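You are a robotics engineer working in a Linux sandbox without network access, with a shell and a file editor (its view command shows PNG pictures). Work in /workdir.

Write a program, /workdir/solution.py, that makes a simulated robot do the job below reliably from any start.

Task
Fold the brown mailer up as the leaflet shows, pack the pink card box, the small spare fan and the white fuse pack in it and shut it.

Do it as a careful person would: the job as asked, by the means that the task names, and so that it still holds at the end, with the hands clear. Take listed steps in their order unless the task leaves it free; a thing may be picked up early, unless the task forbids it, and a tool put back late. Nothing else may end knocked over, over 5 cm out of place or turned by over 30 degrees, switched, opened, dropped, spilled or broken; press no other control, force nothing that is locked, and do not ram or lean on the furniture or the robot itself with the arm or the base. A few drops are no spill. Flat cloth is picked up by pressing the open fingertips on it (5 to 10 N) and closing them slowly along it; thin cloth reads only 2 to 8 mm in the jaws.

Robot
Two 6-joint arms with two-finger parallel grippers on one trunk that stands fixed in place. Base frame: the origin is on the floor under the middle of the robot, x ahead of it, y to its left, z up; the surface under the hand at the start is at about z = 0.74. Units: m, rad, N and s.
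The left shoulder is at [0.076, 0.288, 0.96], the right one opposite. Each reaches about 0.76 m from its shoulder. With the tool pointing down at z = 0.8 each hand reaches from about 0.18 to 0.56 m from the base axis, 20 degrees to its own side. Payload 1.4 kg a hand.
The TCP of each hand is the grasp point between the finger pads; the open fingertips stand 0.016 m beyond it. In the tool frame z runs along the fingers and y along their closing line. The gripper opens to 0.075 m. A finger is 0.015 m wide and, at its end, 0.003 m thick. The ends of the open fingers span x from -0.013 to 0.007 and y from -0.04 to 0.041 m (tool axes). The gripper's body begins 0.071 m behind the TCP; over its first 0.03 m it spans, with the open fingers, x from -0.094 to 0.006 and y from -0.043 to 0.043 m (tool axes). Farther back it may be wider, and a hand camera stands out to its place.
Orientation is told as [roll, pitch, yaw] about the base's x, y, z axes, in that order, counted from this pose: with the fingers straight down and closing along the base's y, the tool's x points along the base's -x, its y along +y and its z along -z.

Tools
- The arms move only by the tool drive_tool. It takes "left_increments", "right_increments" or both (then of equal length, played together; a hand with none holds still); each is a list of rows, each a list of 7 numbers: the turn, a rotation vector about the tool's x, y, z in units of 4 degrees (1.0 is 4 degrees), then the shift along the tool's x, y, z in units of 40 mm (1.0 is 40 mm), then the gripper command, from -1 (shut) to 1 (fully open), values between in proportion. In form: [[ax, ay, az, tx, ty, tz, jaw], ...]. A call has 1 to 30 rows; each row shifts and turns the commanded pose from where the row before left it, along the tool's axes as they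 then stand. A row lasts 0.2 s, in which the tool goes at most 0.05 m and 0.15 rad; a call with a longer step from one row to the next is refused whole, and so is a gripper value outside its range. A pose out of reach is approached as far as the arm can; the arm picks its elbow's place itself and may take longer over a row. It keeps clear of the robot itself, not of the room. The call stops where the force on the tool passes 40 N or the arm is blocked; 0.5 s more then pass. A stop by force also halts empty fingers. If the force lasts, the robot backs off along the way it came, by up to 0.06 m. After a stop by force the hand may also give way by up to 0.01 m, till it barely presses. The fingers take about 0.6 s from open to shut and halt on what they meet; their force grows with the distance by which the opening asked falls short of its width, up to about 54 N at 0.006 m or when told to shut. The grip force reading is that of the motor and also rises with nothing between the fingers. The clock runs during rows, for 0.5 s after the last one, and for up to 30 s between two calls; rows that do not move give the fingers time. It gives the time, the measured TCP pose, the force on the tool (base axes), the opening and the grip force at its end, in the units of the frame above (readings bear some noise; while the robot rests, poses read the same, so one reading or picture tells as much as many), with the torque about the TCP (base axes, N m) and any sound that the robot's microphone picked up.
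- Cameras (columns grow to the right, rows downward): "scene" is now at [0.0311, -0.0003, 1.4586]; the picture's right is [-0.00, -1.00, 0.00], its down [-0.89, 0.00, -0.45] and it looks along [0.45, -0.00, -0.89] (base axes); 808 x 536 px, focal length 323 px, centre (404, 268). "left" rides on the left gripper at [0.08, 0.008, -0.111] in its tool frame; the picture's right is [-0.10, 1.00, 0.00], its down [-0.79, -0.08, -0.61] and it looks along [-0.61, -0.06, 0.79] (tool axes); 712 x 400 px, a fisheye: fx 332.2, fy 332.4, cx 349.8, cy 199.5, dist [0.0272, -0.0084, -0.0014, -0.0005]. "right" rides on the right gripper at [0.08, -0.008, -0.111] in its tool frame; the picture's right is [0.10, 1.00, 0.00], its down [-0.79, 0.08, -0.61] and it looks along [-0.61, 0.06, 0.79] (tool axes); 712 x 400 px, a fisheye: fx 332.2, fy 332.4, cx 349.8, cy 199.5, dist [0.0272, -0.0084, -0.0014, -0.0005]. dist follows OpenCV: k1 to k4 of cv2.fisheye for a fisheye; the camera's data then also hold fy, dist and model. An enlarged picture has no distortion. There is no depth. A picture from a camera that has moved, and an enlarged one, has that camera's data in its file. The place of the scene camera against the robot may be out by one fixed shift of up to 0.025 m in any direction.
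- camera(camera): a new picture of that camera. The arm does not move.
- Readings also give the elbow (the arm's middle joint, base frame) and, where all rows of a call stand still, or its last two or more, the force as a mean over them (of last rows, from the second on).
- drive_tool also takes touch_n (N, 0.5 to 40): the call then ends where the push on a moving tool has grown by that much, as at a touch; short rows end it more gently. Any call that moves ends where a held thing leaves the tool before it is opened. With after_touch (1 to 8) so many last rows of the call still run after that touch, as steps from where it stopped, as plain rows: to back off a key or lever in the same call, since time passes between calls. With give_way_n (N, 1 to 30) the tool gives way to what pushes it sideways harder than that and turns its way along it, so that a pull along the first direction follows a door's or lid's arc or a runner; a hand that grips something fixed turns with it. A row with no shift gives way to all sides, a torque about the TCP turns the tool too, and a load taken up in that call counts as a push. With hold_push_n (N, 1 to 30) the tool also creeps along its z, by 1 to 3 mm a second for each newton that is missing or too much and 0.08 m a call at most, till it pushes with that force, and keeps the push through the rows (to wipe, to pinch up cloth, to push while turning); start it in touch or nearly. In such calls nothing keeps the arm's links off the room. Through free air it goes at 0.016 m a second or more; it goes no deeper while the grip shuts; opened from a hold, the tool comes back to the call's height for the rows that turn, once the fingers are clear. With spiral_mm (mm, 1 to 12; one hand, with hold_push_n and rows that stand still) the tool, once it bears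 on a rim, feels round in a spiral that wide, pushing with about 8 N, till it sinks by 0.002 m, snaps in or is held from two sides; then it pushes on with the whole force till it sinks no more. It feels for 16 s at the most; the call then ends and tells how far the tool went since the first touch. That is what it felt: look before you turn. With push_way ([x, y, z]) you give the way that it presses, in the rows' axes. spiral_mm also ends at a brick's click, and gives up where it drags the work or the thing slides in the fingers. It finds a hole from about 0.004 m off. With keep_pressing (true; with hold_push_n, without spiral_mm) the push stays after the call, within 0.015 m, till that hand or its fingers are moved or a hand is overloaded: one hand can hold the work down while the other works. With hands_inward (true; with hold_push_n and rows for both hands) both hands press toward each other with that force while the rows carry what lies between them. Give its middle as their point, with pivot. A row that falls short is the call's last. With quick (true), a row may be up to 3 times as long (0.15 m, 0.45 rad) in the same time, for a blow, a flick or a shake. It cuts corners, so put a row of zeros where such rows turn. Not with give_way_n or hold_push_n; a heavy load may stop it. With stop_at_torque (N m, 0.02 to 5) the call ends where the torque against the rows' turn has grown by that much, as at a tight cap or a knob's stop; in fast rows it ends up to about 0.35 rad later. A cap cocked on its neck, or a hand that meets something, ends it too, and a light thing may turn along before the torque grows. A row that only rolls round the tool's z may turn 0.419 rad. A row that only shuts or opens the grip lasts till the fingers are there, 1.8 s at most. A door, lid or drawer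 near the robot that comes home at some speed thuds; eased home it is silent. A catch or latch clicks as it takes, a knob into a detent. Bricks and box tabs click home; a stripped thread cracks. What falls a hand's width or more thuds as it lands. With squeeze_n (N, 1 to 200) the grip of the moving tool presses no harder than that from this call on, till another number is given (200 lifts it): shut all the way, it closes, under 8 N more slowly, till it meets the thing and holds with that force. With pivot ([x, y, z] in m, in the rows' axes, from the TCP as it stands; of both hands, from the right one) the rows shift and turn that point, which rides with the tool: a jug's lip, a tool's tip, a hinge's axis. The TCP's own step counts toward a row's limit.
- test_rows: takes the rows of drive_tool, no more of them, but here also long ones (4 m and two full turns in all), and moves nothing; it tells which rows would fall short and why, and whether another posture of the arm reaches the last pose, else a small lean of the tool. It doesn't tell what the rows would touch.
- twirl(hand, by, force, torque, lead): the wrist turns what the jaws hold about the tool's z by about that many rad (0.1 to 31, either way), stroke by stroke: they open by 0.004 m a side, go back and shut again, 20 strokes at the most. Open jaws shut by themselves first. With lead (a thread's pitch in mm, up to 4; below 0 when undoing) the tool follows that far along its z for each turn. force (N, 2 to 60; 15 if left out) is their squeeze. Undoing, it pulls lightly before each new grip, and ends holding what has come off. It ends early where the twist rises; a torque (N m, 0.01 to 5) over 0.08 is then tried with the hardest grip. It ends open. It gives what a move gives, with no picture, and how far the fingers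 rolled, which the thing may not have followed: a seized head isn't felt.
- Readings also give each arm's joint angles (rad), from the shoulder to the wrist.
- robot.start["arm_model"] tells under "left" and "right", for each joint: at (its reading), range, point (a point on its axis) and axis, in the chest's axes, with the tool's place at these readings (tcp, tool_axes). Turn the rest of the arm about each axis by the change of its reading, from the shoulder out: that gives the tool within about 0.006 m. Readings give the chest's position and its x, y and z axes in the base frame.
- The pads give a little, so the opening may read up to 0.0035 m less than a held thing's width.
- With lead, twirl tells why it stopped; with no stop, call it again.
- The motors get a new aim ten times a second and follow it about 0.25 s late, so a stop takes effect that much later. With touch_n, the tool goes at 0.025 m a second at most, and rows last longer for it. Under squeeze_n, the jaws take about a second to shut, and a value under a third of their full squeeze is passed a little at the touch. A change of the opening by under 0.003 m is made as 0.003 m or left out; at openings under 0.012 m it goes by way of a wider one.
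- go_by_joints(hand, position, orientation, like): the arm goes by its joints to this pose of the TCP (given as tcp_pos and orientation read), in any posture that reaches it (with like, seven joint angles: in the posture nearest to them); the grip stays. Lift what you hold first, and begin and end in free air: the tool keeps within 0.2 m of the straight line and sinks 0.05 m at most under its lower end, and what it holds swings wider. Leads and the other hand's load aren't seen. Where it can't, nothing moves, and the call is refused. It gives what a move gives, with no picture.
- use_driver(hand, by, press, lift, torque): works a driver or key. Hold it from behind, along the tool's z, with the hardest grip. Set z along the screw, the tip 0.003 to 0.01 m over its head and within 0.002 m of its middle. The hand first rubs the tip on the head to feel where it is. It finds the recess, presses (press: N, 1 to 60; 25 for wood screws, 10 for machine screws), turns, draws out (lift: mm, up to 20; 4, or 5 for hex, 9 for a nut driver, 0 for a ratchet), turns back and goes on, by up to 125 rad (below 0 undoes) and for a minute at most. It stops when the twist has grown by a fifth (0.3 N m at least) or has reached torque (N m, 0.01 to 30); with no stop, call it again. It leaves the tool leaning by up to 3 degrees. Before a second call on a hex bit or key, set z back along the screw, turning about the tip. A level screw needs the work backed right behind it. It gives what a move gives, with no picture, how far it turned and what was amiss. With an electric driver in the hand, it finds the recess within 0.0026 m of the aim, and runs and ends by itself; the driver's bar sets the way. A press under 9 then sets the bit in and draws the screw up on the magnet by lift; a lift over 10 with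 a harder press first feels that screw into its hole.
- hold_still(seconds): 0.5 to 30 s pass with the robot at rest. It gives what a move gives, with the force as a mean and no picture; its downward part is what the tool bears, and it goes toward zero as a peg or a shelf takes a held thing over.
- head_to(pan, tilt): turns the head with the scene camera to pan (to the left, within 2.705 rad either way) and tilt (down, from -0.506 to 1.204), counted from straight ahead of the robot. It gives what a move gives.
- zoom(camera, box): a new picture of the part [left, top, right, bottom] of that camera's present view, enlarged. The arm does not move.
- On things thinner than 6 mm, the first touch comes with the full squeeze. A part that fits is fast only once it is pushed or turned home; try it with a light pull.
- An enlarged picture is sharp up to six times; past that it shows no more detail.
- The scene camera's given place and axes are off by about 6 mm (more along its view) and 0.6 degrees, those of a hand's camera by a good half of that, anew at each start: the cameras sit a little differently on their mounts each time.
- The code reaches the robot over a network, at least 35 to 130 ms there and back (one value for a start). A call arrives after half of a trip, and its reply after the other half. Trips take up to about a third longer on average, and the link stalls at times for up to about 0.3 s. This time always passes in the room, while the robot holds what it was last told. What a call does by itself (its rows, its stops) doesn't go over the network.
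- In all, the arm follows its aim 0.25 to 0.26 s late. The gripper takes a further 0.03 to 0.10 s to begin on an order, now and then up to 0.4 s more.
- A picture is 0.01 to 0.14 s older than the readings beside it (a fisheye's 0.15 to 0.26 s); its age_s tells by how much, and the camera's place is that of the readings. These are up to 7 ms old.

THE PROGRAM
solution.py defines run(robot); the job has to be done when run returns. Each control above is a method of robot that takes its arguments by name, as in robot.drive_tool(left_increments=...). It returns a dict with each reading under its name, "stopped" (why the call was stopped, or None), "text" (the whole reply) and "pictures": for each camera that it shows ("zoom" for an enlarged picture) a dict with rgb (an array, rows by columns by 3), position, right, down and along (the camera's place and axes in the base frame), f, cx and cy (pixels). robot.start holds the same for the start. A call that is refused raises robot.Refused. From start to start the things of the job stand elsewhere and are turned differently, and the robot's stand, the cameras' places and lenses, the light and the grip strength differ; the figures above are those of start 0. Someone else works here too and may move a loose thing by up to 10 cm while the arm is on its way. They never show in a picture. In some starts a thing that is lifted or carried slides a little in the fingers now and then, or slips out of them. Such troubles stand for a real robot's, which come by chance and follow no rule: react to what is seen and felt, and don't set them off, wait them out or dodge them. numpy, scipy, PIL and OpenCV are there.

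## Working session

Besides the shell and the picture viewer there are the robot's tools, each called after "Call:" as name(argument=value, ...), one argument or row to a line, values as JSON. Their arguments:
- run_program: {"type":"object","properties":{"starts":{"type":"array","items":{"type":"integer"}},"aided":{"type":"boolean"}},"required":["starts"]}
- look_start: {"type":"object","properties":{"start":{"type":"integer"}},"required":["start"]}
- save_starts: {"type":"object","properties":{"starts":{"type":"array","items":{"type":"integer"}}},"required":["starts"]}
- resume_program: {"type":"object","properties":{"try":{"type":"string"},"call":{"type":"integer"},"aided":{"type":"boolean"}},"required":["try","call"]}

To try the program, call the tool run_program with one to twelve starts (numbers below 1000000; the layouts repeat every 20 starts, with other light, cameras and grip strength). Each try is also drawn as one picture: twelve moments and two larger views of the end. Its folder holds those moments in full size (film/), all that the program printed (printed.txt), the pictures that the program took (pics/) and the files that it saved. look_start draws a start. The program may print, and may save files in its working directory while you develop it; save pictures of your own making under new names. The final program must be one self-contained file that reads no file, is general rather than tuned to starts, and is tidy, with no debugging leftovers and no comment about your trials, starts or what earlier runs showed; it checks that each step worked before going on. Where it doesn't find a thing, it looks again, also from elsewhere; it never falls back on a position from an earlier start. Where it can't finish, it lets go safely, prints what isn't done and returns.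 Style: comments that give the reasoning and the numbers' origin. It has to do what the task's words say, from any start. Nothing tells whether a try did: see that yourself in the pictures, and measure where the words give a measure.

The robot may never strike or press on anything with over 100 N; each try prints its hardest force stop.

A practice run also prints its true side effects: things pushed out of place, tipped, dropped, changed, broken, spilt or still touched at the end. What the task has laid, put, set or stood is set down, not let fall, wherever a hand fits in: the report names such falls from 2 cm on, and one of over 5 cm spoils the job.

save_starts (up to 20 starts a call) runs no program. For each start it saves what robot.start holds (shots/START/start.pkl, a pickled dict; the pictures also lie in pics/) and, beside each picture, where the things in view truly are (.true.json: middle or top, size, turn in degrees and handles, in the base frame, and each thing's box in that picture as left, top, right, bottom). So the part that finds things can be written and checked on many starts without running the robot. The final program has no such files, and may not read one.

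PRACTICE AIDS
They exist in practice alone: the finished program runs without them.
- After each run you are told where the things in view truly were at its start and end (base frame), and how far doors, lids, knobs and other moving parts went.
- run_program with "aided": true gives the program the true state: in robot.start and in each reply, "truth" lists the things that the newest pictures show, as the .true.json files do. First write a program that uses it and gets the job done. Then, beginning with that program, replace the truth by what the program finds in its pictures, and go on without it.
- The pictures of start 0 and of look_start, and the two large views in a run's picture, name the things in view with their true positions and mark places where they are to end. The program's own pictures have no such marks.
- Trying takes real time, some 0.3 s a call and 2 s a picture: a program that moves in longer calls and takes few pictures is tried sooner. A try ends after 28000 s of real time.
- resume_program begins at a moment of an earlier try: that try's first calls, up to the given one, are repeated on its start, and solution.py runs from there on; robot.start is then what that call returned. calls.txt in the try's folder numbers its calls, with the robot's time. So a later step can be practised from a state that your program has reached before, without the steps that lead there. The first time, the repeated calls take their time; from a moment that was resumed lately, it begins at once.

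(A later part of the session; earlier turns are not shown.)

```bash
cd /workdir; cat runs/086_start54/log.txt | cut -c1-220 | head -80; ls runs/086_start54 runs/086_start54/pics | head -60
```

```text
== 0 look round and calibrate the arms
   seen #4 wrong144 n253 x=479(+5.9) y=37(+0.8) yaw=-71(+0.3)
   seen #19 wrong164 n252 x=479(+5.9) y=37(+0.8) yaw=-71(+0.3)
   seen #34 wrong158 n249 x=479(+5.9) y=37(+0.7) yaw=-71(+0.3)
220 TROUBLE too few pictures show the blank l[-498,-105,214] g74.9 F[0,0,0] r[392,-415,212] g74.9 F[-1,-2,1] x=473 y=36 yaw=-71
['attempt:2072', 'calibrate:1095']
   seen #38 wrong161 n256 x=479(+5.9) y=37(+0.8) yaw=-71(+0.3)
   seen #53 wrong156 n250 x=479(+5.9) y=37(+0.8) yaw=-71(+0.3)
   seen #68 wrong157 n251 x=479(+5.8) y=37(+0.8) yaw=-71(+0.3)
433 TROUBLE too few pictures show the blank l[-496,-105,214] g74.9 F[-1,-1,1] r[392,-414,212] g74.9 F[1,-1,2] 
['attempt:2072', 'calibrate:1095']
   seen #72 wrong163 n255 x=479(+5.9) y=37(+0.8) yaw=-71(+0.3)
   seen #87 wrong161 n251 x=479(+5.9) y=37(+0.7) yaw=-71(+0.3)
   seen #102 wrong162 n252 x=479(+5.9) y=37(+0.8) yaw=-71(+0.3)
649 TROUBLE too few pictures show the blank l[-497,-106,213] g74.9 F[-1,-1,0] r[392,-414,213] g74.9 F[-1,-1,2] 
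['attempt:2072', 'calibrate:1095']
   seen #106 wrong155 n256 x=479(+5.9) y=37(+0.8) yaw=-71(+0.3)
   seen #121 wrong155 n248 x=479(+5.9) y=37(+0.8) yaw=-71(+0.3)
   seen #136 wrong160 n250 x=479(+5.9) y=37(+0.7) yaw=-71(+0.3)
859 TROUBLE too few pictures show the blank l[-495,-106,214] g74.9 F[-1,-1,1] r[392,-414,214] g74.9 F[0,-1,2] 
['attempt:2072', 'calibrate:1095']
   seen #140 wrong151 n257 x=479(+5.9) y=37(+0.8) yaw=-71(+0.3)
   seen #155 wrong160 n250 x=479(+5.8) y=37(+0.7) yaw=-71(+0.3)
   seen #170 wrong164 n251 x=479(+5.9) y=37(+0.8) yaw=-71(+0.3)
1076 TROUBLE too few pictures show the blank l[-495,-106,213] g74.9 F[1,-1,0] r[393,-413,214] g74.9 F[1,0,3] 
['attempt:2072', 'calibrate:1095']
   seen #174 wrong148 n256 x=479(+5.9) y=37(+0.8) yaw=-71(+0.3)
   seen #189 wrong154 n251 x=479(+5.9) y=37(+0.8) yaw=-71(+0.3)
   seen #204 wrong153 n252 x=479(+5.9) y=37(+0.8) yaw=-71(+0.3)
1287 TROUBLE too few pictures show the blank l[-495,-107,213] g74.9 F[0,-1,0] r[394,-412,216] g74.9 F[-1,-1,1] 
['attempt:2072', 'calibrate:1095']
   seen #208 wrong162 n256 x=479(+5.9) y=37(+0.8) yaw=-71(+0.3)
   seen #223 wrong155 n251 x=479(+5.9) y=37(+0.8) yaw=-71(+0.3)
   seen #238 wrong160 n250 x=479(+5.9) y=37(+0.8) yaw=-71(+0.3)
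1503 TROUBLE too few pictures show the blank l[-495,-107,213] g74.9 F[0,-1,0] r[393,-412,217] g74.9 F[1,1,2] 
['attempt:2072', 'calibrate:1095']
runs/086_start54:
calls.txt
film
film.png
log.txt
pics
printed.txt
solution.py
truth.pkl

runs/086_start54/pics:
000_left.json
000_left.png
000_right.json
000_right.png
000_scene.json
000_scene.png
002_scene.json
002_scene.png
008_scene.json
008_scene.png
009_scene.json
009_scene.png
010_zoom.json
010_zoom.png
016_left.json
016_left.png
020_left.json
020_left.png
024_left.json
024_left.png
027_left.json
027_left.png
031_left.json
031_left.png
035_left.json
035_left.png
038_left.json
038_left.png
043_left.json
043_left.png
047_left.json
047_left.png
051_left.json
051_left.png
055_left.json
055_left.png
059_left.json
059_left.png
063_left.json
063_left.png
068_left.json
068_left.png
071_zoom.json
071_zoom.png
076_right.json
076_right.png
080_right.json
080_right.png
083_right.json
```

```bash
cd /workdir; cat src/p6_slide.py src/p8_pack.py src/p9_job.py
```

```text
# -------------------------------------------------------------------------- sliding the flat blank
# Flat card cannot be pinched off the table, and a finger pressed on it slips before it does. So a
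# closed fingertip of each hand stands on the table against its outline and pushes it.

CENTROID = vec(0, 60, 0)  # the flat blank's centre of area
GYRATION = 130  # the mean distance of its area from there, which weighs turning against sliding


def pushing_places():
    """Points of the outline with the ways in which a finger there can push: two in a nook, one on an edge."""
    half = [((133.2, 53.3), (-1, 0), (0, -1)), ((133.2, -53.3), (-1, 0), (0, 1)),
            ((101, 119), (-0.52, -0.86), (-0.67, 0.74)), ((73, 209.3), (-0.31, -0.95), (-1, 0)),
            ((220.3, 28), (-1, 0)), ((220.3, -28), (-1, 0)), ((195, 47.4), (0, -1)), ((195, -47.4), (0, 1)),
            ((60, -115), (0, 1)), ((35, 270.5), (0, -1)), ((131.7, 175), (-1, 0))]
    return [(np.array(point)*(s, 1), np.array(ways)*(s, 1)) for s in (1, -1) for point, *ways in half]


def centroid(pose):
    return on_table(*pose).point(CENTROID)[:2]


def blank_pose(centre, yaw):
    return vec(*(centre - (rz(yaw) @ CENTROID)[:2]), yaw)


def can_push(places, poses):
    """Whether pushes at these places, without friction, can make up what the table sets against this move."""
    pushes = np.array([(*way, np.cross(vec(*point, 0) - CENTROID, (*way, 0))[2]/GYRATION)
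                       for point, ways in places for way in ways]).T
    for a, b in zip(poses, poses[1:]):
        need = vec(*(centroid(b) - centroid(a)) @ rz(a[2])[:2, :2], rad(b[2] - a[2])*GYRATION)
        need /= np.linalg.norm(need)
        forces, left_over = nnls(pushes, need)
        if left_over > 0.08 or forces.sum() > 4:
            return False
    return True


def tip_edges():
    """Points along the edges of the closed fingers' last 13 mm, in tool axes."""
    end = np.array([(6.5, 3, 16), (6.5, -3, 16), (-6, -3, 16), (-6, 3, 16)])
    above = np.array([(6.5, 5.5, 3), (6.5, -5.5, 3), (-19, -5.5, 3), (-19, 5.5, 3)])
    return np.vstack([*np.linspace(end, np.roll(end, 1, 0), 80), *np.linspace(end, above, 80)])


TIP_EDGES = tip_edges()


def overhang(R, ways):
    """How far the fingers lean out over the card's top edge in the worst of these ways, for each mm of height."""
    points = TIP_EDGES @ R.T
    heights, ahead = points[:, 2] - points[:, 2].min(), points @ ways.T
    return (ahead[heights < CARD].max(0) - ahead[heights < CARD/2].max(0)).max()/(CARD/2)


def headings(tips):
    steps = np.diff(tips, axis=0)
    return steps/(np.linalg.norm(steps, axis=1)[:, None] + 1)


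class Slider(Cell):
    PRESSURE = 2.6  # N on the table; with much less, the joints' friction may keep a tip off it
    DRAG = 0.6  # the share of that which is allowed for friction; with too much, a tip hops onto the card

    def __init__(self, robot):
        super().__init__(robot)
        self.random, self.failed = np.random.default_rng(0), set()

    def finger_path(self, hand, place, poses, solids):
        """How a fingertip can stay at this place of the blank through these poses, or None.

        Gives its points, its orientation and the arm's spheres along the way.
        """
        arm, (point, ways) = self.arms[hand], place
        # The closed tips are about 12 by 6 mm. They come down 8 mm clear of the card.
        away = vec(*np.linalg.lstsq(ways, -np.ones(len(ways)), rcond=None)[0], 0)
        tips = np.array([on_table(*pose).point(vec(*point, 0) + away*clear)
                         for pose, clear in zip([poses[0], *poses], [14] + [6]*len(poses))])
        # Where the blank overhangs, the tip goes down past it. It must not cross the table's edge.
        in_air = tips[:, 0].max() < self.table.edge - 16
        if not in_air and tips[:, 0].min() < self.table.edge + 10 \
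                or np.linalg.norm(tips - shoulder(hand), axis=1).max() > 690:
            return None
        pushes = np.array([rz(pose[2]) @ (*way, 0) for pose in (poses[0], poses[-1]) for way in ways])
        inward, ends, choices = rz(bearing_of(shoulder(hand) - tips.mean(0))), tips[[0, -1]], []
        for lean, aside, roll in itertools.product((-10, 0, 7, 14, 22, 30), (0, 8, -8), range(-105, 106, 21)):
            R = inward @ ry(lean) @ rx(aside) @ leaning(0, 0, roll)
            # A face that hangs far over the card rides up on it.
            over = overhang(R, pushes)
            if over < (0.35 if in_air else 0.65) and all(arm.reach(tip, R) > 0.08 for tip in ends):
                # The table's friction, about as large as the pressure, must not pull the tip down into it:
                # then a small error in height would make the finger either jam or lose touch.
                give = 3 if in_air else min(UP @ arm.compliance(tip, R) @ (UP - way)
                                            for tip, way in zip(tips[1:], headings(tips)[1:]))
                if give > 1.6:
                    choices.append((min(give, 3) - 5*max(over, 0.25*(not in_air)), R))
        for _, R in sorted(choices, key=lambda choice: -choice[0])[:4]:
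            steps = [(tip - 16*R[:, 2], R, 0) for tip in tips]
            spheres = [arm.spheres(step) for step in steps]
            if all(arm.reach(tip, R) > 0.04 for tip in (*tips, *ends + 36*UP)) \
                    and min(clearance(s, solids) for s in spheres) > 12 and min(map(arm.cabinet_room, steps)) > 20:
                return tips + (6.3*abs(R[2, 0]) + 3*abs(R[2, 1]) - 5*in_air)*UP, R, spheres
        return None

    def next_stroke(self, goal):
        """Of many moves of the blank, the one that leaves least to do and that the two fingers can make."""
        now = flat_pose(self.box)
        turned, shifted = wrap(goal[2] - now[2]), centroid(goal) - centroid(now)
        moves = [(shifted*share + side, np.clip(turned, -most, most))
                 for share in (1, 0.6, 0.3, 0) for most in (60, 45, 30, 18, 0)
                 for side in (np.zeros(2), *self.random.normal(0, min(45, 0.6*abs(turned) + 5), (3, 2)))]
        outline = edge_points(mailer_solids(dict(x=0, y=0, yaw=0)))[::3] - TABLE*UP
        solids = [item.solid() for item in self.items if item.pose is not None] + self.table.solids()[2:]

        def to_do(move):
            # Too far out counts threefold, since from there the fingers cannot reach round the blank to bring it back.
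            x, y = move[0] - shifted
            return np.linalg.norm((max(3*x, -x), y, rad(turned - move[1])*1.5*GYRATION))

        def room(pose):
            return clearance(np.c_[on_table(*pose).point(outline), np.zeros(len(outline))], solids)

        # Nooks guide the blank better than edges do, and the more so the farther apart they lie.
        places = pushing_places()
        pairs = [(i, k) for i, k in itertools.permutations(range(len(places)), 2)
                 if len(places[i][1]) + len(places[k][1]) > 2 and not {('left', i), ('right', k)} & self.failed]
        pairs.sort(key=lambda pair: -100*sum(len(places[i][1]) for i in pair)
                   - np.linalg.norm(places[pair[0]][0] - places[pair[1]][0]))
        for shift, spin in sorted(moves, key=to_do):
            length = np.linalg.norm(shift) + 200*rad(abs(spin))
            poses = [blank_pose(centroid(now) + shift*k, now[2] + spin*k)
                     for k in np.linspace(0, 1, int(length/45) + 3)]
            if length < 3 or min(map(room, poses[1:])) < min(12, room(now) - 1) \
                    or centroid(poses[-1])[0] < self.table.edge + 80:
                continue
            path = functools.cache(lambda hand, i: self.finger_path(hand, places[i], poses, solids))
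            for i, k in pairs:
                crossed = any((rz(pose[2]) @ (*places[i][0] - places[k][0], 0))[1] < -30 for pose in poses)
                if not crossed and can_push((places[i], places[k]), poses) and path('left', i) and path('right', k) \
                        and min(clearance(a, other=b) for a, b in zip(path('left', i)[2], path('right', k)[2])) > 42:
                    say('   stroke', now, '->', poses[-1], places[i][0], places[k][0], [bool(path(*a)[0][0, 0] < self.table.edge) for a in (('left', i), ('right', k))])  #D
                    return {'left': (*path('left', i)[:2], i), 'right': (*path('right', k)[:2], k)}, poses
        self.failed = set()
        raise Trouble('there is no way to slide the blank')

    def stroke(self, paths, poses):
        """Pushes the blank from pose to pose for as long as it follows; gives the hands that lost it."""
        offsets = {hand: np.zeros(3) for hand in paths}
        down = {hand: -self.PRESSURE*UP*(tips[0, 0] > self.table.edge) for hand, tips in paths.items()}
        self.move(WORLD, **{hand: [dict(p=tips[0] + 6*UP, n=3), dict(p=tips[0], F=down[hand], n=3)]
                            for hand, tips in paths.items()})
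        heights, last = {hand: self.arms[hand].tip()[2] for hand in paths}, len(poses) - 1
        # Each stretch makes up for the fingers' lag in the one before, and up to three more for the blank's.
        for stretch in range(last + 4):
            k, ways = min(stretch, last), {}
            rows = int(max(np.linalg.norm(tips[k + 1] - tips[k]) for tips in paths.values())/6) + 2
            for hand, tips in paths.items():
                lag = tips[k + (stretch > last)] - self.arms[hand].tip()
                if stretch > last:
                    lag[:2] = (tips[-1] - self.box.point(on_table(*poses[-1]).local(tips[-1])))[:2]
                say(f'      {hand[0]} lag', lag, 'along', round(lag @ headings(tips)[max(k - 1, 0)], 1), 'off', offsets[hand])  #D
                offsets[hand] = (offsets[hand] + 0.7*vec(*lag[:2], 1.7*min(lag[2] - 0.5, 0))).clip(-22, 22)
                ways[hand] = [dict(F=down[hand] + (0.3 - self.DRAG*down[hand][2])*headings(tips)[k], n=2),
                              dict(p=tips[k + 1] + offsets[hand], n=rows)]
            self.move(WORLD, **ways)
            if k:
                self.expect(on_table(*poses[k]))
                self.look()
                if self.distance_to(poses[k]) > 25 or self.distance_to(poses[-1]) < 4:
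                    break
        say('      end lags', *[tips[k + 1] - self.arms[hand].tip() for hand, tips in paths.items()], 'off by', round(self.distance_to(poses[k])), stretch + 1, len(poses))  #D
        riding = [hand for hand in paths if self.arms[hand].tip()[2] > heights[hand] + 1.8]
        # The lead is taken back before the fingers rise, or they would spring forward.
        self.move(WORLD, **{hand: [dict(p=self.arms[hand].tip(), F=down[hand], n=3), dict(by=4*UP, F=NO_FORCE, n=2),
                                   dict(by=28*UP, n=3)] for hand in paths})
        return riding or list(paths) if self.distance_to(poses[k]) > 25 else []

    def slide_blank(self, goal, is_there):
        for _ in range(12):
            self.park()
            self.look()
            self.rep('slid')  #D
            if is_there():
                return
            fingers, poses = self.next_stroke(goal)
            # A place where a finger has failed is not tried again till the blank lies otherwise.
            failed, self.failed = self.failed, self.failed | {(hand, place) for hand, (*_, place) in fingers.items()}
            for hand, (tips, R, _) in fingers.items():
                self.travel(hand, WORLD, dict(p=tips[0] + 30*UP, R=R, gap=0))
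            self.look()
            if self.distance_to(poses[0]) < 4:
                lost = self.stroke({hand: tips for hand, (tips, *_) in fingers.items()}, poses)
                failed = failed if self.distance_to(poses[0]) < 50 else set()
                failed |= {(hand, fingers[hand][2]) for hand in lost}
            self.failed = failed
        raise Trouble('the blank could not be slid to the edge of the table')
# ----------------------------------------------------------------------------------------- packing

PACKING = vec(465, -20, -90)  # here both hands reach into the tray
ASIDE = 330  # beyond this |y| a thing is out of the way of the blank and of the hands that fold it


def item_grip(span, lean, height=0):
    """In a thing's own frame: the lowest corner of the fingertips stays 3 mm over what it lies on."""
    return dict(p=(3 + 6.5*abs(sind(lean)) + height)*UP, R=leaning(span, lean))


class Packer(Folder):
    def __init__(self, robot):
        super().__init__(robot)
        self.covered = 0  # see contents

    def find(self, item):
        item.pose = None
        for view in self.views():
            pose = search_item(view, item, np.vstack([arm.spheres() for arm in self.arms.values()]))
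            if pose is not None:
                item.pose = fit_item(self.close_up(vec(*pose[:2], TABLE), 70) if view is self.scene else view,
                                     item, pose)
                if item.pose is not None:
                    self.found(item)  #D
                    return self.park()
        raise Trouble(f'the {item.name} was not found')

    def contents(self):
        """The area (mm²) that things cover in the tray, as far as the front wall lets the scene camera see it."""
        view = self.close_up(self.box.origin, 90)
        floor = np.stack(np.meshgrid(np.arange(-78., 79), np.arange(-18., 48), CARD + Item.HEIGHT), -1)[:, :, 0]
        return (view.sample(view.card, view.project(self.box.point(floor))) < 0.5).sum()

    def ease(self, item, hand, span, lean, frame, height, solids=()):
        """How easily a hand holds a thing there and that far above: the least of its joints' play and its room."""
        arm, grip = self.arms[hand], item_grip(span, lean)
        tip, R = frame.point(grip['p']), frame.R @ grip['R']
        spare = min(arm.reach(tip + h*UP, R) for h in (0, height))
        if spare < 0.025:
            return -1
        others = [other.solid() for other in self.items if other is not item and other.pose is not None]
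        room = clearance(arm.spheres((tip - 16*R[:, 2], R, 75)), [STAND, *self.table.solids()[2:], *others, *solids])
        return min(spare, 0.4, (room - 4)/40)

    def packing_grasp(self, item, pose, box):
        """The best (ease, hand, span, lean) for taking a thing from this pose into the tray."""
        def ease(hand, span, lean):
            return min(self.ease(item, hand, span, lean, on_table(*pose), 60, walls),
                       self.ease(item, hand, span, lean, box.times(item.place(span, item.u[0])), 92)) - 0.001*abs(lean)

        walls = mailer_solids({**self.mailer, **placed(box)}) if self.angle('back') else []
        return max((ease(*grasp), *grasp) for grasp in itertools.product(SIDE, item.spans, item.leans))

    def pick(self, item, hand, span, lean):
        """Takes a last look from close by, grips with 10 N, which dents nothing, and lifts by 27 mm."""
        gap = min(item.width(span)/cosd(wrap(span, 90)) + 30, 75)
        self.travel(hand, on_table(*item.pose), dict(item_grip(span, lean, 55), gap=gap))
        view, _ = self.hand_view(hand)
        pose = fit_item(view, item, item.pose)
        self.found(item, pose)  #D
        if pose is None or np.linalg.norm(pose[:2] - item.pose[:2]) > 12:
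            raise Trouble(f'the {item.name} is no longer where it was')
        at = on_table(*pose)
        self.move(at, dict(squeeze_n=10), **{hand: [dict(item_grip(span, lean, 25), step=10), dict(n=2),
                                                    dict(item_grip(span, lean), step=6), dict(gap=-5, n=8)]})
        item.pose, self.carried = None, (item, hand, span, lean)
        self.move(at, **{hand: [dict(item_grip(span, lean, 27), step=7)]})
        self.check_grip()

    def in_the_jaws(self):
        item, hand, span, _ = self.carried
        self.rep('grip ' + item.colour, hand)  #D
        return -5 < self.arms[hand].opening - item.width(span) < 3

    def check_grip(self):
        if not self.in_the_jaws():
            raise Trouble(f'the {self.carried[0].name} is not in the jaws')

    def set_down(self, frame, opening):
        """Lowers what is carried onto the frame's origin, opens the jaws by a little and rises."""
        item, hand, span, lean = self.carried
        self.check_grip()
        self.move(frame, **{hand: [dict(item_grip(span, lean, 4), step=4), dict(item_grip(span, lean, -0.5), step=3),
                                   dict(n=2)]})
        self.check_grip()
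        self.carried = None
        self.move(frame, **{hand: [dict(gap=min(item.width(span) + opening, 75), n=5)]})
        self.move(frame, dict(squeeze_n=200), **{hand: [dict(by=40*UP, step=8), dict(by=40*UP, step=14)]})

    def set_aside(self, item):
        """Moves a thing to a bare spot beside the work, from where it can be packed later."""
        hand = 'left' if item.pose[1] > 0 else 'right'
        # A thing far off may have to be gripped askew; it turns straight as the jaws, 14 mm wide, close on it.
        spans = [span + askew for span in (0, 90, 180, 270) for askew in (0, 20, -20, 35, -35)
                 if item.width(span) + 14*sind(abs(askew)) < 66*cosd(askew)]
        grasps = sorted(((self.ease(item, hand, span, lean, on_table(*item.pose), 55)
                          - 0.002*lean - 0.005*abs(wrap(span, 90)), span, lean)
                         for span in spans for lean in (0, 15, 28, 38, 48)), reverse=True)
        bare = Table(self.overview()).bare | (np.linalg.norm(MAP[..., :2] - item.pose[:2], axis=2) < item.radius + 15)
        room = CELL*cv2.distanceTransform(bare.astype('u1'), cv2.DIST_L2, 5)
        spots = MAP[::4, ::4][(room[::4, ::4] > item.radius + 12) & (SIDE[hand]*MAP[::4, ::4, 1] > ASIDE + 15)]
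        spots = sorted(spots, key=lambda spot: np.linalg.norm(spot[:2] - (410, SIDE[hand]*ASIDE)))
        others = [other.pose[:2] for other in self.items if other is not item and other.pose is not None]
        spots = [spot for spot in spots if all(np.linalg.norm(spot[:2] - other) > 100 for other in others)]
        for (_, span, lean), spot in itertools.product(grasps[:3], spots[:150:3]):
            straight = span - wrap(span, 90)
            pose = vec(*spot[:2], 180 - straight)
            if min(self.ease(item, hand, span, lean, on_table(*item.pose), 55),
                   self.ease(item, hand, straight, lean, on_table(*pose), 80),
                   self.packing_grasp(item, pose, on_table(*PACKING))[0] - 0.05) > 0:
                break
        else:
            raise Trouble(f'there is no way to move the {item.name} aside')
        say('   aside', item.colour, item.pose, '->', pose, span, lean)  #D
        self.pick(item, hand, span, lean)
        self.carried = (item, hand, straight, lean)
        self.travel(hand, on_table(*pose), item_grip(straight, lean, 27))
        self.set_down(on_table(*pose), 24)
        item.pose = pose
        self.park(hand)

    def clear_the_middle(self):
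        self.look()
        for item in self.items:
            self.find(item)
        for item in sorted(self.items, key=lambda item: -abs(item.pose[1])):
            if abs(item.pose[1]) < ASIDE:
                self.set_aside(item)

    def pack(self, item):
        self.look()
        if self.distance_to(PACKING) > 25:
            self.take(self.hold or tray_hold())
            self.carry(PACKING)
        if self.hold:
            self.release(self.hold.hand)
        # If this step was broken off before, the thing may be in the tray already.
        if not self.has_arrived(item):
            self.put_in(item)
            if not self.has_arrived(item):
                raise Trouble(f'the {item.name} is not in the mailer')

    def has_arrived(self, item):
        """Whether more of the tray's floor is covered than before; two thirds of a thing are in sight there."""
        covered = self.contents()
        say('   covered', self.covered, covered, 'share', round((covered - self.covered)/np.prod(item.size), 2))  #D
        if covered - self.covered < 0.35*np.prod(item.size):
            return False
        self.covered, item.pose = covered, None
        return True

    def put_in(self, item):
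        self.find(item)
        if self.packing_grasp(item, item.pose, self.box)[0] < 0:
            self.set_aside(item)
        _, hand, span, lean = self.packing_grasp(item, item.pose, self.box)
        arm, beside = self.arms[hand], (-SIDE[hand]*165, -30)
        self.pick(item, hand, span, lean)
        # It is carried low as far as the tray's side, so that it would not fall far if it slipped.
        side = self.box.times(item.place(span, *beside))
        self.travel(hand, side, item_grip(span, lean, 27))
        self.check_grip()
        held = fit_held(self.hand_view(hand)[0], item, Frame(arm.tip() + 6*UP, side.R))
        say('   in hand', held and (held.local(arm.tip()), round(arm.tip()[2] - edge_points([(item.plate, held)])[:, 2].min(), 1)))  #D
        # It should hang 3 to 6 mm below the tips. From 10 mm on it is barely held, and is set down to be taken anew.
        if item.regrips < 3 and (not held or arm.tip()[2] - edge_points([(item.plate, held)])[:, 2].min() > 10):
            item.regrips += 1
            raise Trouble(f'the {item.name} has slid in the jaws')
        # The jaws centre it only one way; the other way it may be gripped off its middle.
        along = rz(span)[:, 0]
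        off_middle = Frame(along*(held.local(arm.tip()) @ along if held else 0), np.eye(3))
        self.confirm()

        def over(height, *at):
            return dict(item_grip(span, lean, height), frame=self.box.times(item.place(span, *at)).times(off_middle))

        # At 86 it clears the walls (65) even if it slides again.
        ways = [over(86, *beside), over(86, item.u[0], -10), over(74, item.u[0])]
        self.move(WORLD, **{hand: [*[dict(way, step=12) for way in ways], dict(over(5, item.u[0]), step=7)]})
        if arm.tip()[2] > TABLE + 35:
            self.move(WORLD, **{hand: [dict(way, step=10) for way in (*ways[::-1], over(27, *beside))]})
            raise Trouble(f'the {item.name} has caught on a wall')
        self.set_down(over(0, item.u[1])['frame'], 6)
        self.move(self.box, **{hand: [dict(by=(0, -30, 20))]})
        self.park(hand)
        self.look()
        self.found(item)  #D

# ----------------------------------------------------------------------------------------- the job

class Job(Packer):
    ATTEMPTS = 7

    def steps(self):
        return [('look round and calibrate the arms', self.calibrate),
                ('move the things out of the way', self.clear_the_middle),
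                ('fold the front wall', self.fold_front),
                ('crease the back wall', self.crease_back),
                ('fold the back wall', self.fold_back),
                ('fold the right side', lambda: self.fold_side(1)),
                ('fold the left side', lambda: self.fold_side(-1)),
                *[(f'pack the {item.name}', lambda item=item: self.pack(item)) for item in self.items],
                ('fold the right wing', lambda: self.fold_wing(1)),
                ('fold the left wing', lambda: self.fold_wing(-1)),
                ('bend the tuck', self.crease_tuck),
                ('shut the lid', self.shut_lid)]

    def let_go(self, hand):
        """Sets down what the hand carries, lets go of what it holds and takes it away."""
        arm = self.arms[hand]
        if self.carried and self.carried[1] == hand:
            self.wait(1)  # jaws that have lost a thing take a moment to shut
            still_held, (_, _, span, lean), self.carried = self.in_the_jaws(), self.carried, None
            if still_held:
                drop = arm.tip()[2] - TABLE - item_grip(span, lean)['p'][2]
                self.move(WORLD, **{hand: [dict(by=-drop*UP, step=6), dict(gap=min(arm.opening + 8, 75), n=5)]})
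        if self.table and np.linalg.norm(arm.tip() - self.parked(hand)['p']) > 25:
            self.release(hand, min(arm.opening + 25, 75) if arm.opening > 0.8 else 0)

    def attempt(self, action, *arguments):
        """Gives what went wrong, or None."""
        try:
            action(*arguments)
        except (Trouble, self.robot.Refused) as trouble:
            self.rep(f'TROUBLE {trouble}', 'left', 'right'); say([f'{f.name}:{f.lineno}' for f in traceback.extract_tb(trouble.__traceback__)])  #D
            return trouble
        return None

    def do(self):
        """Each step begins with a look and goes on from what it sees, so a step that fails is simply begun again."""
        steps = self.steps()
        for i, (_, step) in enumerate(steps):
            if i < FIRST: continue  #D
            say('==', i, _)  #D
            for _ in range(self.ATTEMPTS):
                trouble = self.attempt(step)
                if trouble is None:
                    break
                if STOP: return  #D
                # The hand that holds the mailer goes last.
                for hand in sorted(SIDE, key=lambda hand: bool(self.hold) and self.hold.hand == hand):
                    self.attempt(self.let_go, hand)
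            else:
                print(f'Stopped ({trouble}). Not done:', ', '.join(name for name, _ in steps[i:]))
                return
            self.mark(f's{i + 1}')  #D
            if i + 1 >= LAST: return  #D


def run(robot):
    Job(robot).do()
```

```bash
cd /workdir; sed -n 1,290p src/p7_fold.py
```

```text
# ----------------------------------------------------------------------------------------- folding
# Unless s says otherwise, the left hand holds the mailer and the right one works on it. The tools'
# orientations were chosen so that the hands, with their cameras, clear the card and each other.

class Hold:
    """A hand's pinch on the wall whose foot is at 'foot', in the mailer's frame mirrored by s."""
    HEIGHT = 31

    def __init__(self, wall, hand, s, foot, R, tipped):
        self.wall, self.hand, self.s, self.foot, self.R = wall, hand, s, vec(*foot, 0), R
        self.tipped = tipped  # the pose that raises the flat side flap at the far end off the table
        self.outward = 2*(wall == 'front')  # past upright, the front wall would be in the way of an inner wall

    def pose(self, lift=0, outward=0, sideways=0):
        """outward leans the front wall away from the lid; sideways turns the whole mailer about v."""
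        return dict(p=self.foot + rx(outward) @ (self.HEIGHT*UP) + lift*UP, R=ry(sideways) @ rx(outward) @ self.R)


def worker(s):
    return 'right' if s > 0 else 'left'


def end(s):
    return 'R' if s > 0 else 'L'


def front_hold(s=1, u=-55):
    return Hold('front', worker(-s), s, (u, -51.5), leaning(180, 22), (40, 25, -12))


def tray_hold(s=1):
    """Once the side walls stand, the hand has to keep farther from the corner."""
    return front_hold(s, -46)


def side_tool(lean, pitch=22):
    """Jaws across the right wall, with the camera toward the front."""
    return ry(lean) @ rx(pitch) @ axes(-UP, x=(0, -1, 0))


def side_hold():
    return Hold('side', 'right', 1, (85, 0), side_tool(0), (12, 0, 13))


def side_angles(s, outer, top, inner):
    return {'outer' + end(s): outer, 'top' + end(s): top, 'inner' + end(s): inner}


def on_inner_wall(outer, rolled, r=37):
    """A fingertip on the right inner wall, r from its crease. Of the two creases that roll, the top's gives first."""
    top = min(0.85*rolled, 85)
    return panel('innerR', **side_angles(1, outer, top, rolled - top)).point((158.1 + r, 0, -2.9))


def raising(outer, force=1):
    """The upper finger under the straight side flap."""
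    return dict(p=on_inner_wall(outer, 0), R=side_tool(60), f=1, F=force*vec(-sind(outer), 0, cosd(outer)), step=8)


def backed_off(way, distance):
    return dict(way, p=way['p'] - distance*way['R'][:, 2])


def behind(frame, point, R):
    """Closed fingertips, 12.6 by 6 mm, against the outer face of a panel at that point of it."""
    out = -frame.R[:, 2]
    return dict(p=frame.point((*point, 0)) + out*(6.3*abs(out @ R[:, 0]) + 3*abs(out @ R[:, 1]) + CARD/2), R=R)


def across(frame, point, slant):
    """Jaws on both faces of a panel, coming from its right side and slanted toward its far end."""
    return dict(p=frame.point((*point, 0)),
                R=frame.R @ axes((-cosd(slant), -sind(slant), 0), x=(sind(slant), -cosd(slant), 0)))


def lid_tool(y):
    """Jaws that close along y, a direction across the lid's creases, with the hand 32 to the right."""
    return axes(cosd(32)*np.cross((1, 0, 0), y) - (sind(32), 0, 0), y=y)


def leaning_at(share, first, last):
    return leaning(*np.add(first, np.clip(share, 0, 1)*np.subtract(last, first)))


class Folder(Slider):
    def __init__(self, robot):
        super().__init__(robot)
        self.hold = None

    def pinch(self, hand, frame, grip, gap, widths, what, options=None):
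        """Closes the jaws on card. One layer reads about 2 mm, and empty jaws 0."""
        self.move(frame, options, **{hand: [dict(grip, gap=gap, step=10), dict(gap=-5, n=6)]})
        self.rep('pinched ' + what, hand)  #D
        if not widths[0] < self.arms[hand].opening < widths[1]:
            raise Trouble(f'the jaws did not close on the {what}')

    def release(self, hand, gap=45):
        """Lets go, draws the fingers back and parks the arm."""
        arm = self.arms[hand]
        if self.hold and self.hold.hand == hand:
            self.hold = None
        self.move(WORLD, dict(squeeze_n=200), **{hand: [dict(F=NO_FORCE), dict(gap=gap, n=5)]})
        for by in (-70*arm.goal[1][:, 2], 40*UP - 40*arm.goal[1][:, 2], 70*UP, -35*arm.goal[1][:, 2]):
            if min(arm.spare(*step[:2]) for step in arm.plan([dict(by=by)], WORLD)) > 0.02:
                self.move(WORLD, **{hand: [dict(by=by, step=14)]})
                break
        self.park(hand)

    def take(self, hold):
        """Pinches a wall. A hand that holds the front wall keeps the mailer still till the other has the side."""
        if self.hold and (self.hold.wall, self.hold.hand) == (hold.wall, hold.hand):
            return
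        if self.hold and (hold.wall == 'front' or self.hold.hand == hold.hand):
            self.release(self.hold.hand)
        self.look()
        gap, widths = (45, (0.8, 5)) if hold.wall == 'front' else (36, (4, 14))
        self.travel(hold.hand, self.box.mirrored(hold.s), dict(backed_off(hold.pose(), 70), gap=gap))
        self.confirm()
        self.pinch(hold.hand, self.box.mirrored(hold.s), hold.pose(), gap, widths, 'wall', dict(squeeze_n=200))
        before, self.hold = self.hold, hold
        if before:
            self.release(before.hand)

    def held_box(self):
        """Where the holding hand feels the mailer to be."""
        hold, arm = self.hold, self.arms[self.hold.hand]
        tip, normal = arm.tip(), arm.actual()[1][:, 1]
        up = UP - normal*normal[2]
        yaw = bearing_of(normal) - bearing_of(hold.s*hold.R[:, 1]*(hold.s, 1, 1))
        foot = tip - up*(tip[2] - TABLE - CARD/2)/up[2]
        return on_table(*(foot - rz(yaw) @ (hold.foot*(hold.s, 1, 1)))[:2], yaw)

    def move_holder(self, *ways):
        self.move(self.held_box().mirrored(self.hold.s), **{self.hold.hand: ways})
        if self.arms[self.hold.hand].opening < 0.8:
            raise Trouble('the wall has slipped out of the jaws')

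    def press_down(self, outward=3):
        """12 N on the wall keep the mailer from sliding or tipping under the other hand's work."""
        self.move_holder(dict(self.hold.pose(0, outward), step=6), dict(F=-12*UP))

    def carry(self, goal, lift=6, outward=0):
        """Takes the held mailer to a pose, just clear of the table, and sees whether it is there."""
        hold, to = self.hold, on_table(*goal).mirrored(self.hold.s)
        for _ in range(3):
            self.move_holder(dict(hold.pose(lift, outward), F=NO_FORCE, step=7),
                             dict(hold.pose(lift, outward), frame=to, step=12), dict(hold.pose(), frame=to, step=5))
            self.expect(self.held_box())
            self.rep('carried', hold.hand); say('   held', flat_pose(self.box))  #D
            self.look(back=4, lid=6)
            # The wall may have slid along in the jaws.
            along = int(hold.wall == 'side')
            hold.foot[along] = self.box.mirrored(hold.s).local(self.arms[hold.hand].tip())[along]
            if self.distance_to(goal) < 15:
                return
        raise Trouble('the mailer does not follow the hand')

    def sweep(self, hand, frame, at, stops, force, most, extra=lambda a: NO_FORCE):
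        """Follows the arc at(angle) from stop to stop. How hard to push along it is learnt from the lag."""
        def way(a):
            d = at(a + 0.5)['p'] - at(a - 0.5)['p']
            return d/np.linalg.norm(d)

        for a0, a1 in zip(stops, stops[1:]):
            self.move(frame, **{hand: [dict(at(a), F=force*way(a) + extra(a), step=8)
                                       for a in np.linspace(a0, a1, max(2, int(abs(a1 - a0)/4)) + 1)[1:]]})
            self.rep(f'sweep {a1:.0f} f{force:.1f}', hand, frame=frame, f=at(a1).get('f', 0))  #D
            force = np.clip(force + 0.8*self.arms[hand].shortfall(frame.R @ way(a1)), 0, most)

    def fold_front(self):
        """With the front wall over the table's edge, one finger gets under it and lays it over."""
        arm = self.arms['right']

        def finger(v, z, pitch):
            return dict(p=vec(50, v, z), R=axes((-0.4, sind(pitch), -cosd(pitch)), x=(1, 0, 0)), f=1, gap=75, step=5)

        def has_room(x):
            return all(arm.cabinet_room(arm.plan([dict(way, n=1)], on_table(x + 112, 0, -87))[-1]) > 6 for way in dive)

        def is_there():
            x, y, _ = self.box.point((50, -115, 0))
            return least < x < most and abs(y + 50) < 45 and abs(flat_pose(self.box)[2] + 87) < 6

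        # The wall has to overhang by 10 to 50 mm; before a near table the cabinet leaves the hand less room than that.
        dive, most = [finger(-122, -5, 10), finger(-115, -13, 13.5), finger(-111, -13, 15)], self.table.edge - 10
        least = next(filter(has_room, np.arange(most - 40, most - 8)), most - 8)
        say('   window', least, most)  #D
        self.slide_blank(vec((least + most)/2 + 112, 0, -87), is_there)
        self.travel('left', self.box, dict(p=(-55, 55, 50), R=axes((0.95, 0, -1), y=(0, 1, 0)), gap=75))
        self.travel('right', self.box, finger(-118, 40, 10))
        self.confirm()
        self.expect(front=85, otherwise=[dict(front=45)])
        box = self.box

        def at(a):
            # The wall's edge first rides on the finger's flat side, and from 73 on the tip pushes its face.
            v, z = (-46 - 62.5*cosd(a), -14 + 62.5*sind(a)) if a < 73 else (-51.5 - 48*cosd(a), 48*sind(a))
            return dict(p=vec(50, v, z), step=4, f=1)

        self.move(box, left=[dict(p=(-55, 55, 10)), dict(p=(-55, 55, 2), step=3), dict(F=-20*UP)])
        self.move(box, right=[dict(finger(-122, 15, 10), step=8), *dive[:-1], dict(dive[-1], F=(0, 4, 0)),
                              *[dict(at(a), F=(0, 3, 3*cosd(a))) for a in range(5, 76, 5)]])
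        self.rep('front 75', 'right', f=1)  #D
        # At about 136 its ears come down on the side flaps.
        self.sweep('right', box, at, (75, 85, 96, 108, 120, 132, 143), 3.5, 7)
        self.rep('front top', 'right', f=1)  #D
        self.wait(10)
        self.move(box, right=[*[dict(at(a), F=NO_FORCE) for a in range(136, 60, -8)], dict(p=(50, -100, 100))])
        self.move(box, left=[dict(F=NO_FORCE), dict(by=(-30, 0, 100))])
        self.park()
        self.look()
        self.rep('front')  #D
        if self.angle('front') < 70:
            raise Trouble('the front wall does not stay up')

    def crease_back(self):
        """Breaks the back crease: the right hand holds the back wall flat while the left one lifts the base.

        A fresh crease is stiffer than a broken one, so a pull on the lid would bend the lid's crease instead.
        """
        self.take(front_hold())
        self.carry(vec(np.clip(self.table.edge + 50, 370, 400), -15, -106), 25, 15)
        self.travel('right', self.box, dict(p=(70, 76, 50), R=leaning(45, 32, 70), gap=0))
        self.move(self.box, right=[dict(p=(50, 76, 12)), dict(p=(50, 76, 4), step=3), dict(F=-9*UP)])
        self.expect(back=24)
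        held = self.held_box()

        def at(a, force=0):
            # The front wall hardly turns: its crease gives way as the base rises.
            return dict(self.hold.pose(0, -a/8), F=force*vec(0, sind(a), cosd(a)), step=8,
                        frame=held.nudged(np.r_[held.R @ (0, 103*(1 - cosd(a)), 103*sind(a)), 0, 0, 0]))

        self.move(held, left=[at(a, 1.5) for a in np.linspace(0, 64, 13)[1:]])
        self.rep('base up', 'left')  #D
        self.wait(6)
        self.move(held, left=[at(a) for a in np.linspace(64, 30, 7)[1:]])
        self.move(self.box, right=[dict(F=NO_FORCE), dict(by=(30, 0, 45)), dict(by=(110, -10, 30))])
        self.park('right')
        self.move(held, left=[at(a) for a in range(25, -1, -5)])
        self.expect(self.held_box())
        self.look(lid=5)
        if self.angle('back') < 14:
            raise Trouble('the back crease did not break')

    def fold_back(self):
        """The right hand pinches the lid and lays the back wall over with it, then stands both upright."""
        self.take(front_hold())
        self.carry(vec(np.clip(self.table.edge + 60, 395, 425), 20, -131), 25, 15)
        self.press_down(22)  # the front wall leans out of the lid's way
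        self.mailer['front'] = 68
        self.look(back=6, lid=6)
        box, first = self.box, self.angle('back')

        def grip(back, lid):
            return across(panel('lid', back=back, lid=lid), (60, 180), 40)

        def at(back):
            return grip(back, np.interp(back, (25, 60, 95, 160), (0, -5, -8, -62)))

        def toward_crease(back):
            return -np.interp(back, (25, 55), (0, 4))*vec(0, cosd(back), sind(back))

        self.travel('right', box, dict(backed_off(grip(first, self.angle('lid')), 70), gap=70))
        self.pinch('right', box, grip(first, self.angle('lid')), 70, (0.8, 5), 'lid')
        # From 136 on the ears press on the side flaps and are bent backward.
        self.expect(front=87, back=85, lid=-15, back_earR=-20, back_earL=-20,
                    otherwise=[dict(back=55, lid=-5, back_earR=0, back_earL=0)])
        stops = [first] + [a for a in (45, 62, 80, 98, 110, 122, 134, 145, 153, 160, 160, 160) if a > first + 8]
        self.sweep('right', box, at, stops, 1, 14, toward_crease)
        self.wait(25)
        self.rep('held', 'right')  #D
        # Folding has bent the lid backward; a moment on the other side of straight takes most of that out.
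        self.move(box, right=[dict(grip(back, lid), F=NO_FORCE, step=8)
                              for back, lid in ((145, -52), (130, -40), (115, -25), (100, -5), (90, 8))])
        self.wait(4)
        self.move(box, right=[dict(grip(90, -12), step=8)])
        self.release('right')
        self.press_down(0)
        self.look()
        if self.angle('back') < 72:
            raise Trouble('the back wall does not stay up')

    def fold_ear(self, s, ear):
        """Closed fingers push an ear round to 156, and it springs back to 90."""
        hand, box, back = worker(s), self.box.mirrored(s), ear == 'back_ear'
        leans = ((6, 60, 60), (-36, 60, 88)) if back else ((-25, 48, 75), (16, 50, 25))

        def at(a, force=0):
            frame = panel(ear + 'R', front=85, back=self.angle('back'), **{ear + 'R': a})
            return dict(behind(frame, (120, 76.5 if back else -76.5), leaning_at(a/160, *leans)),
```

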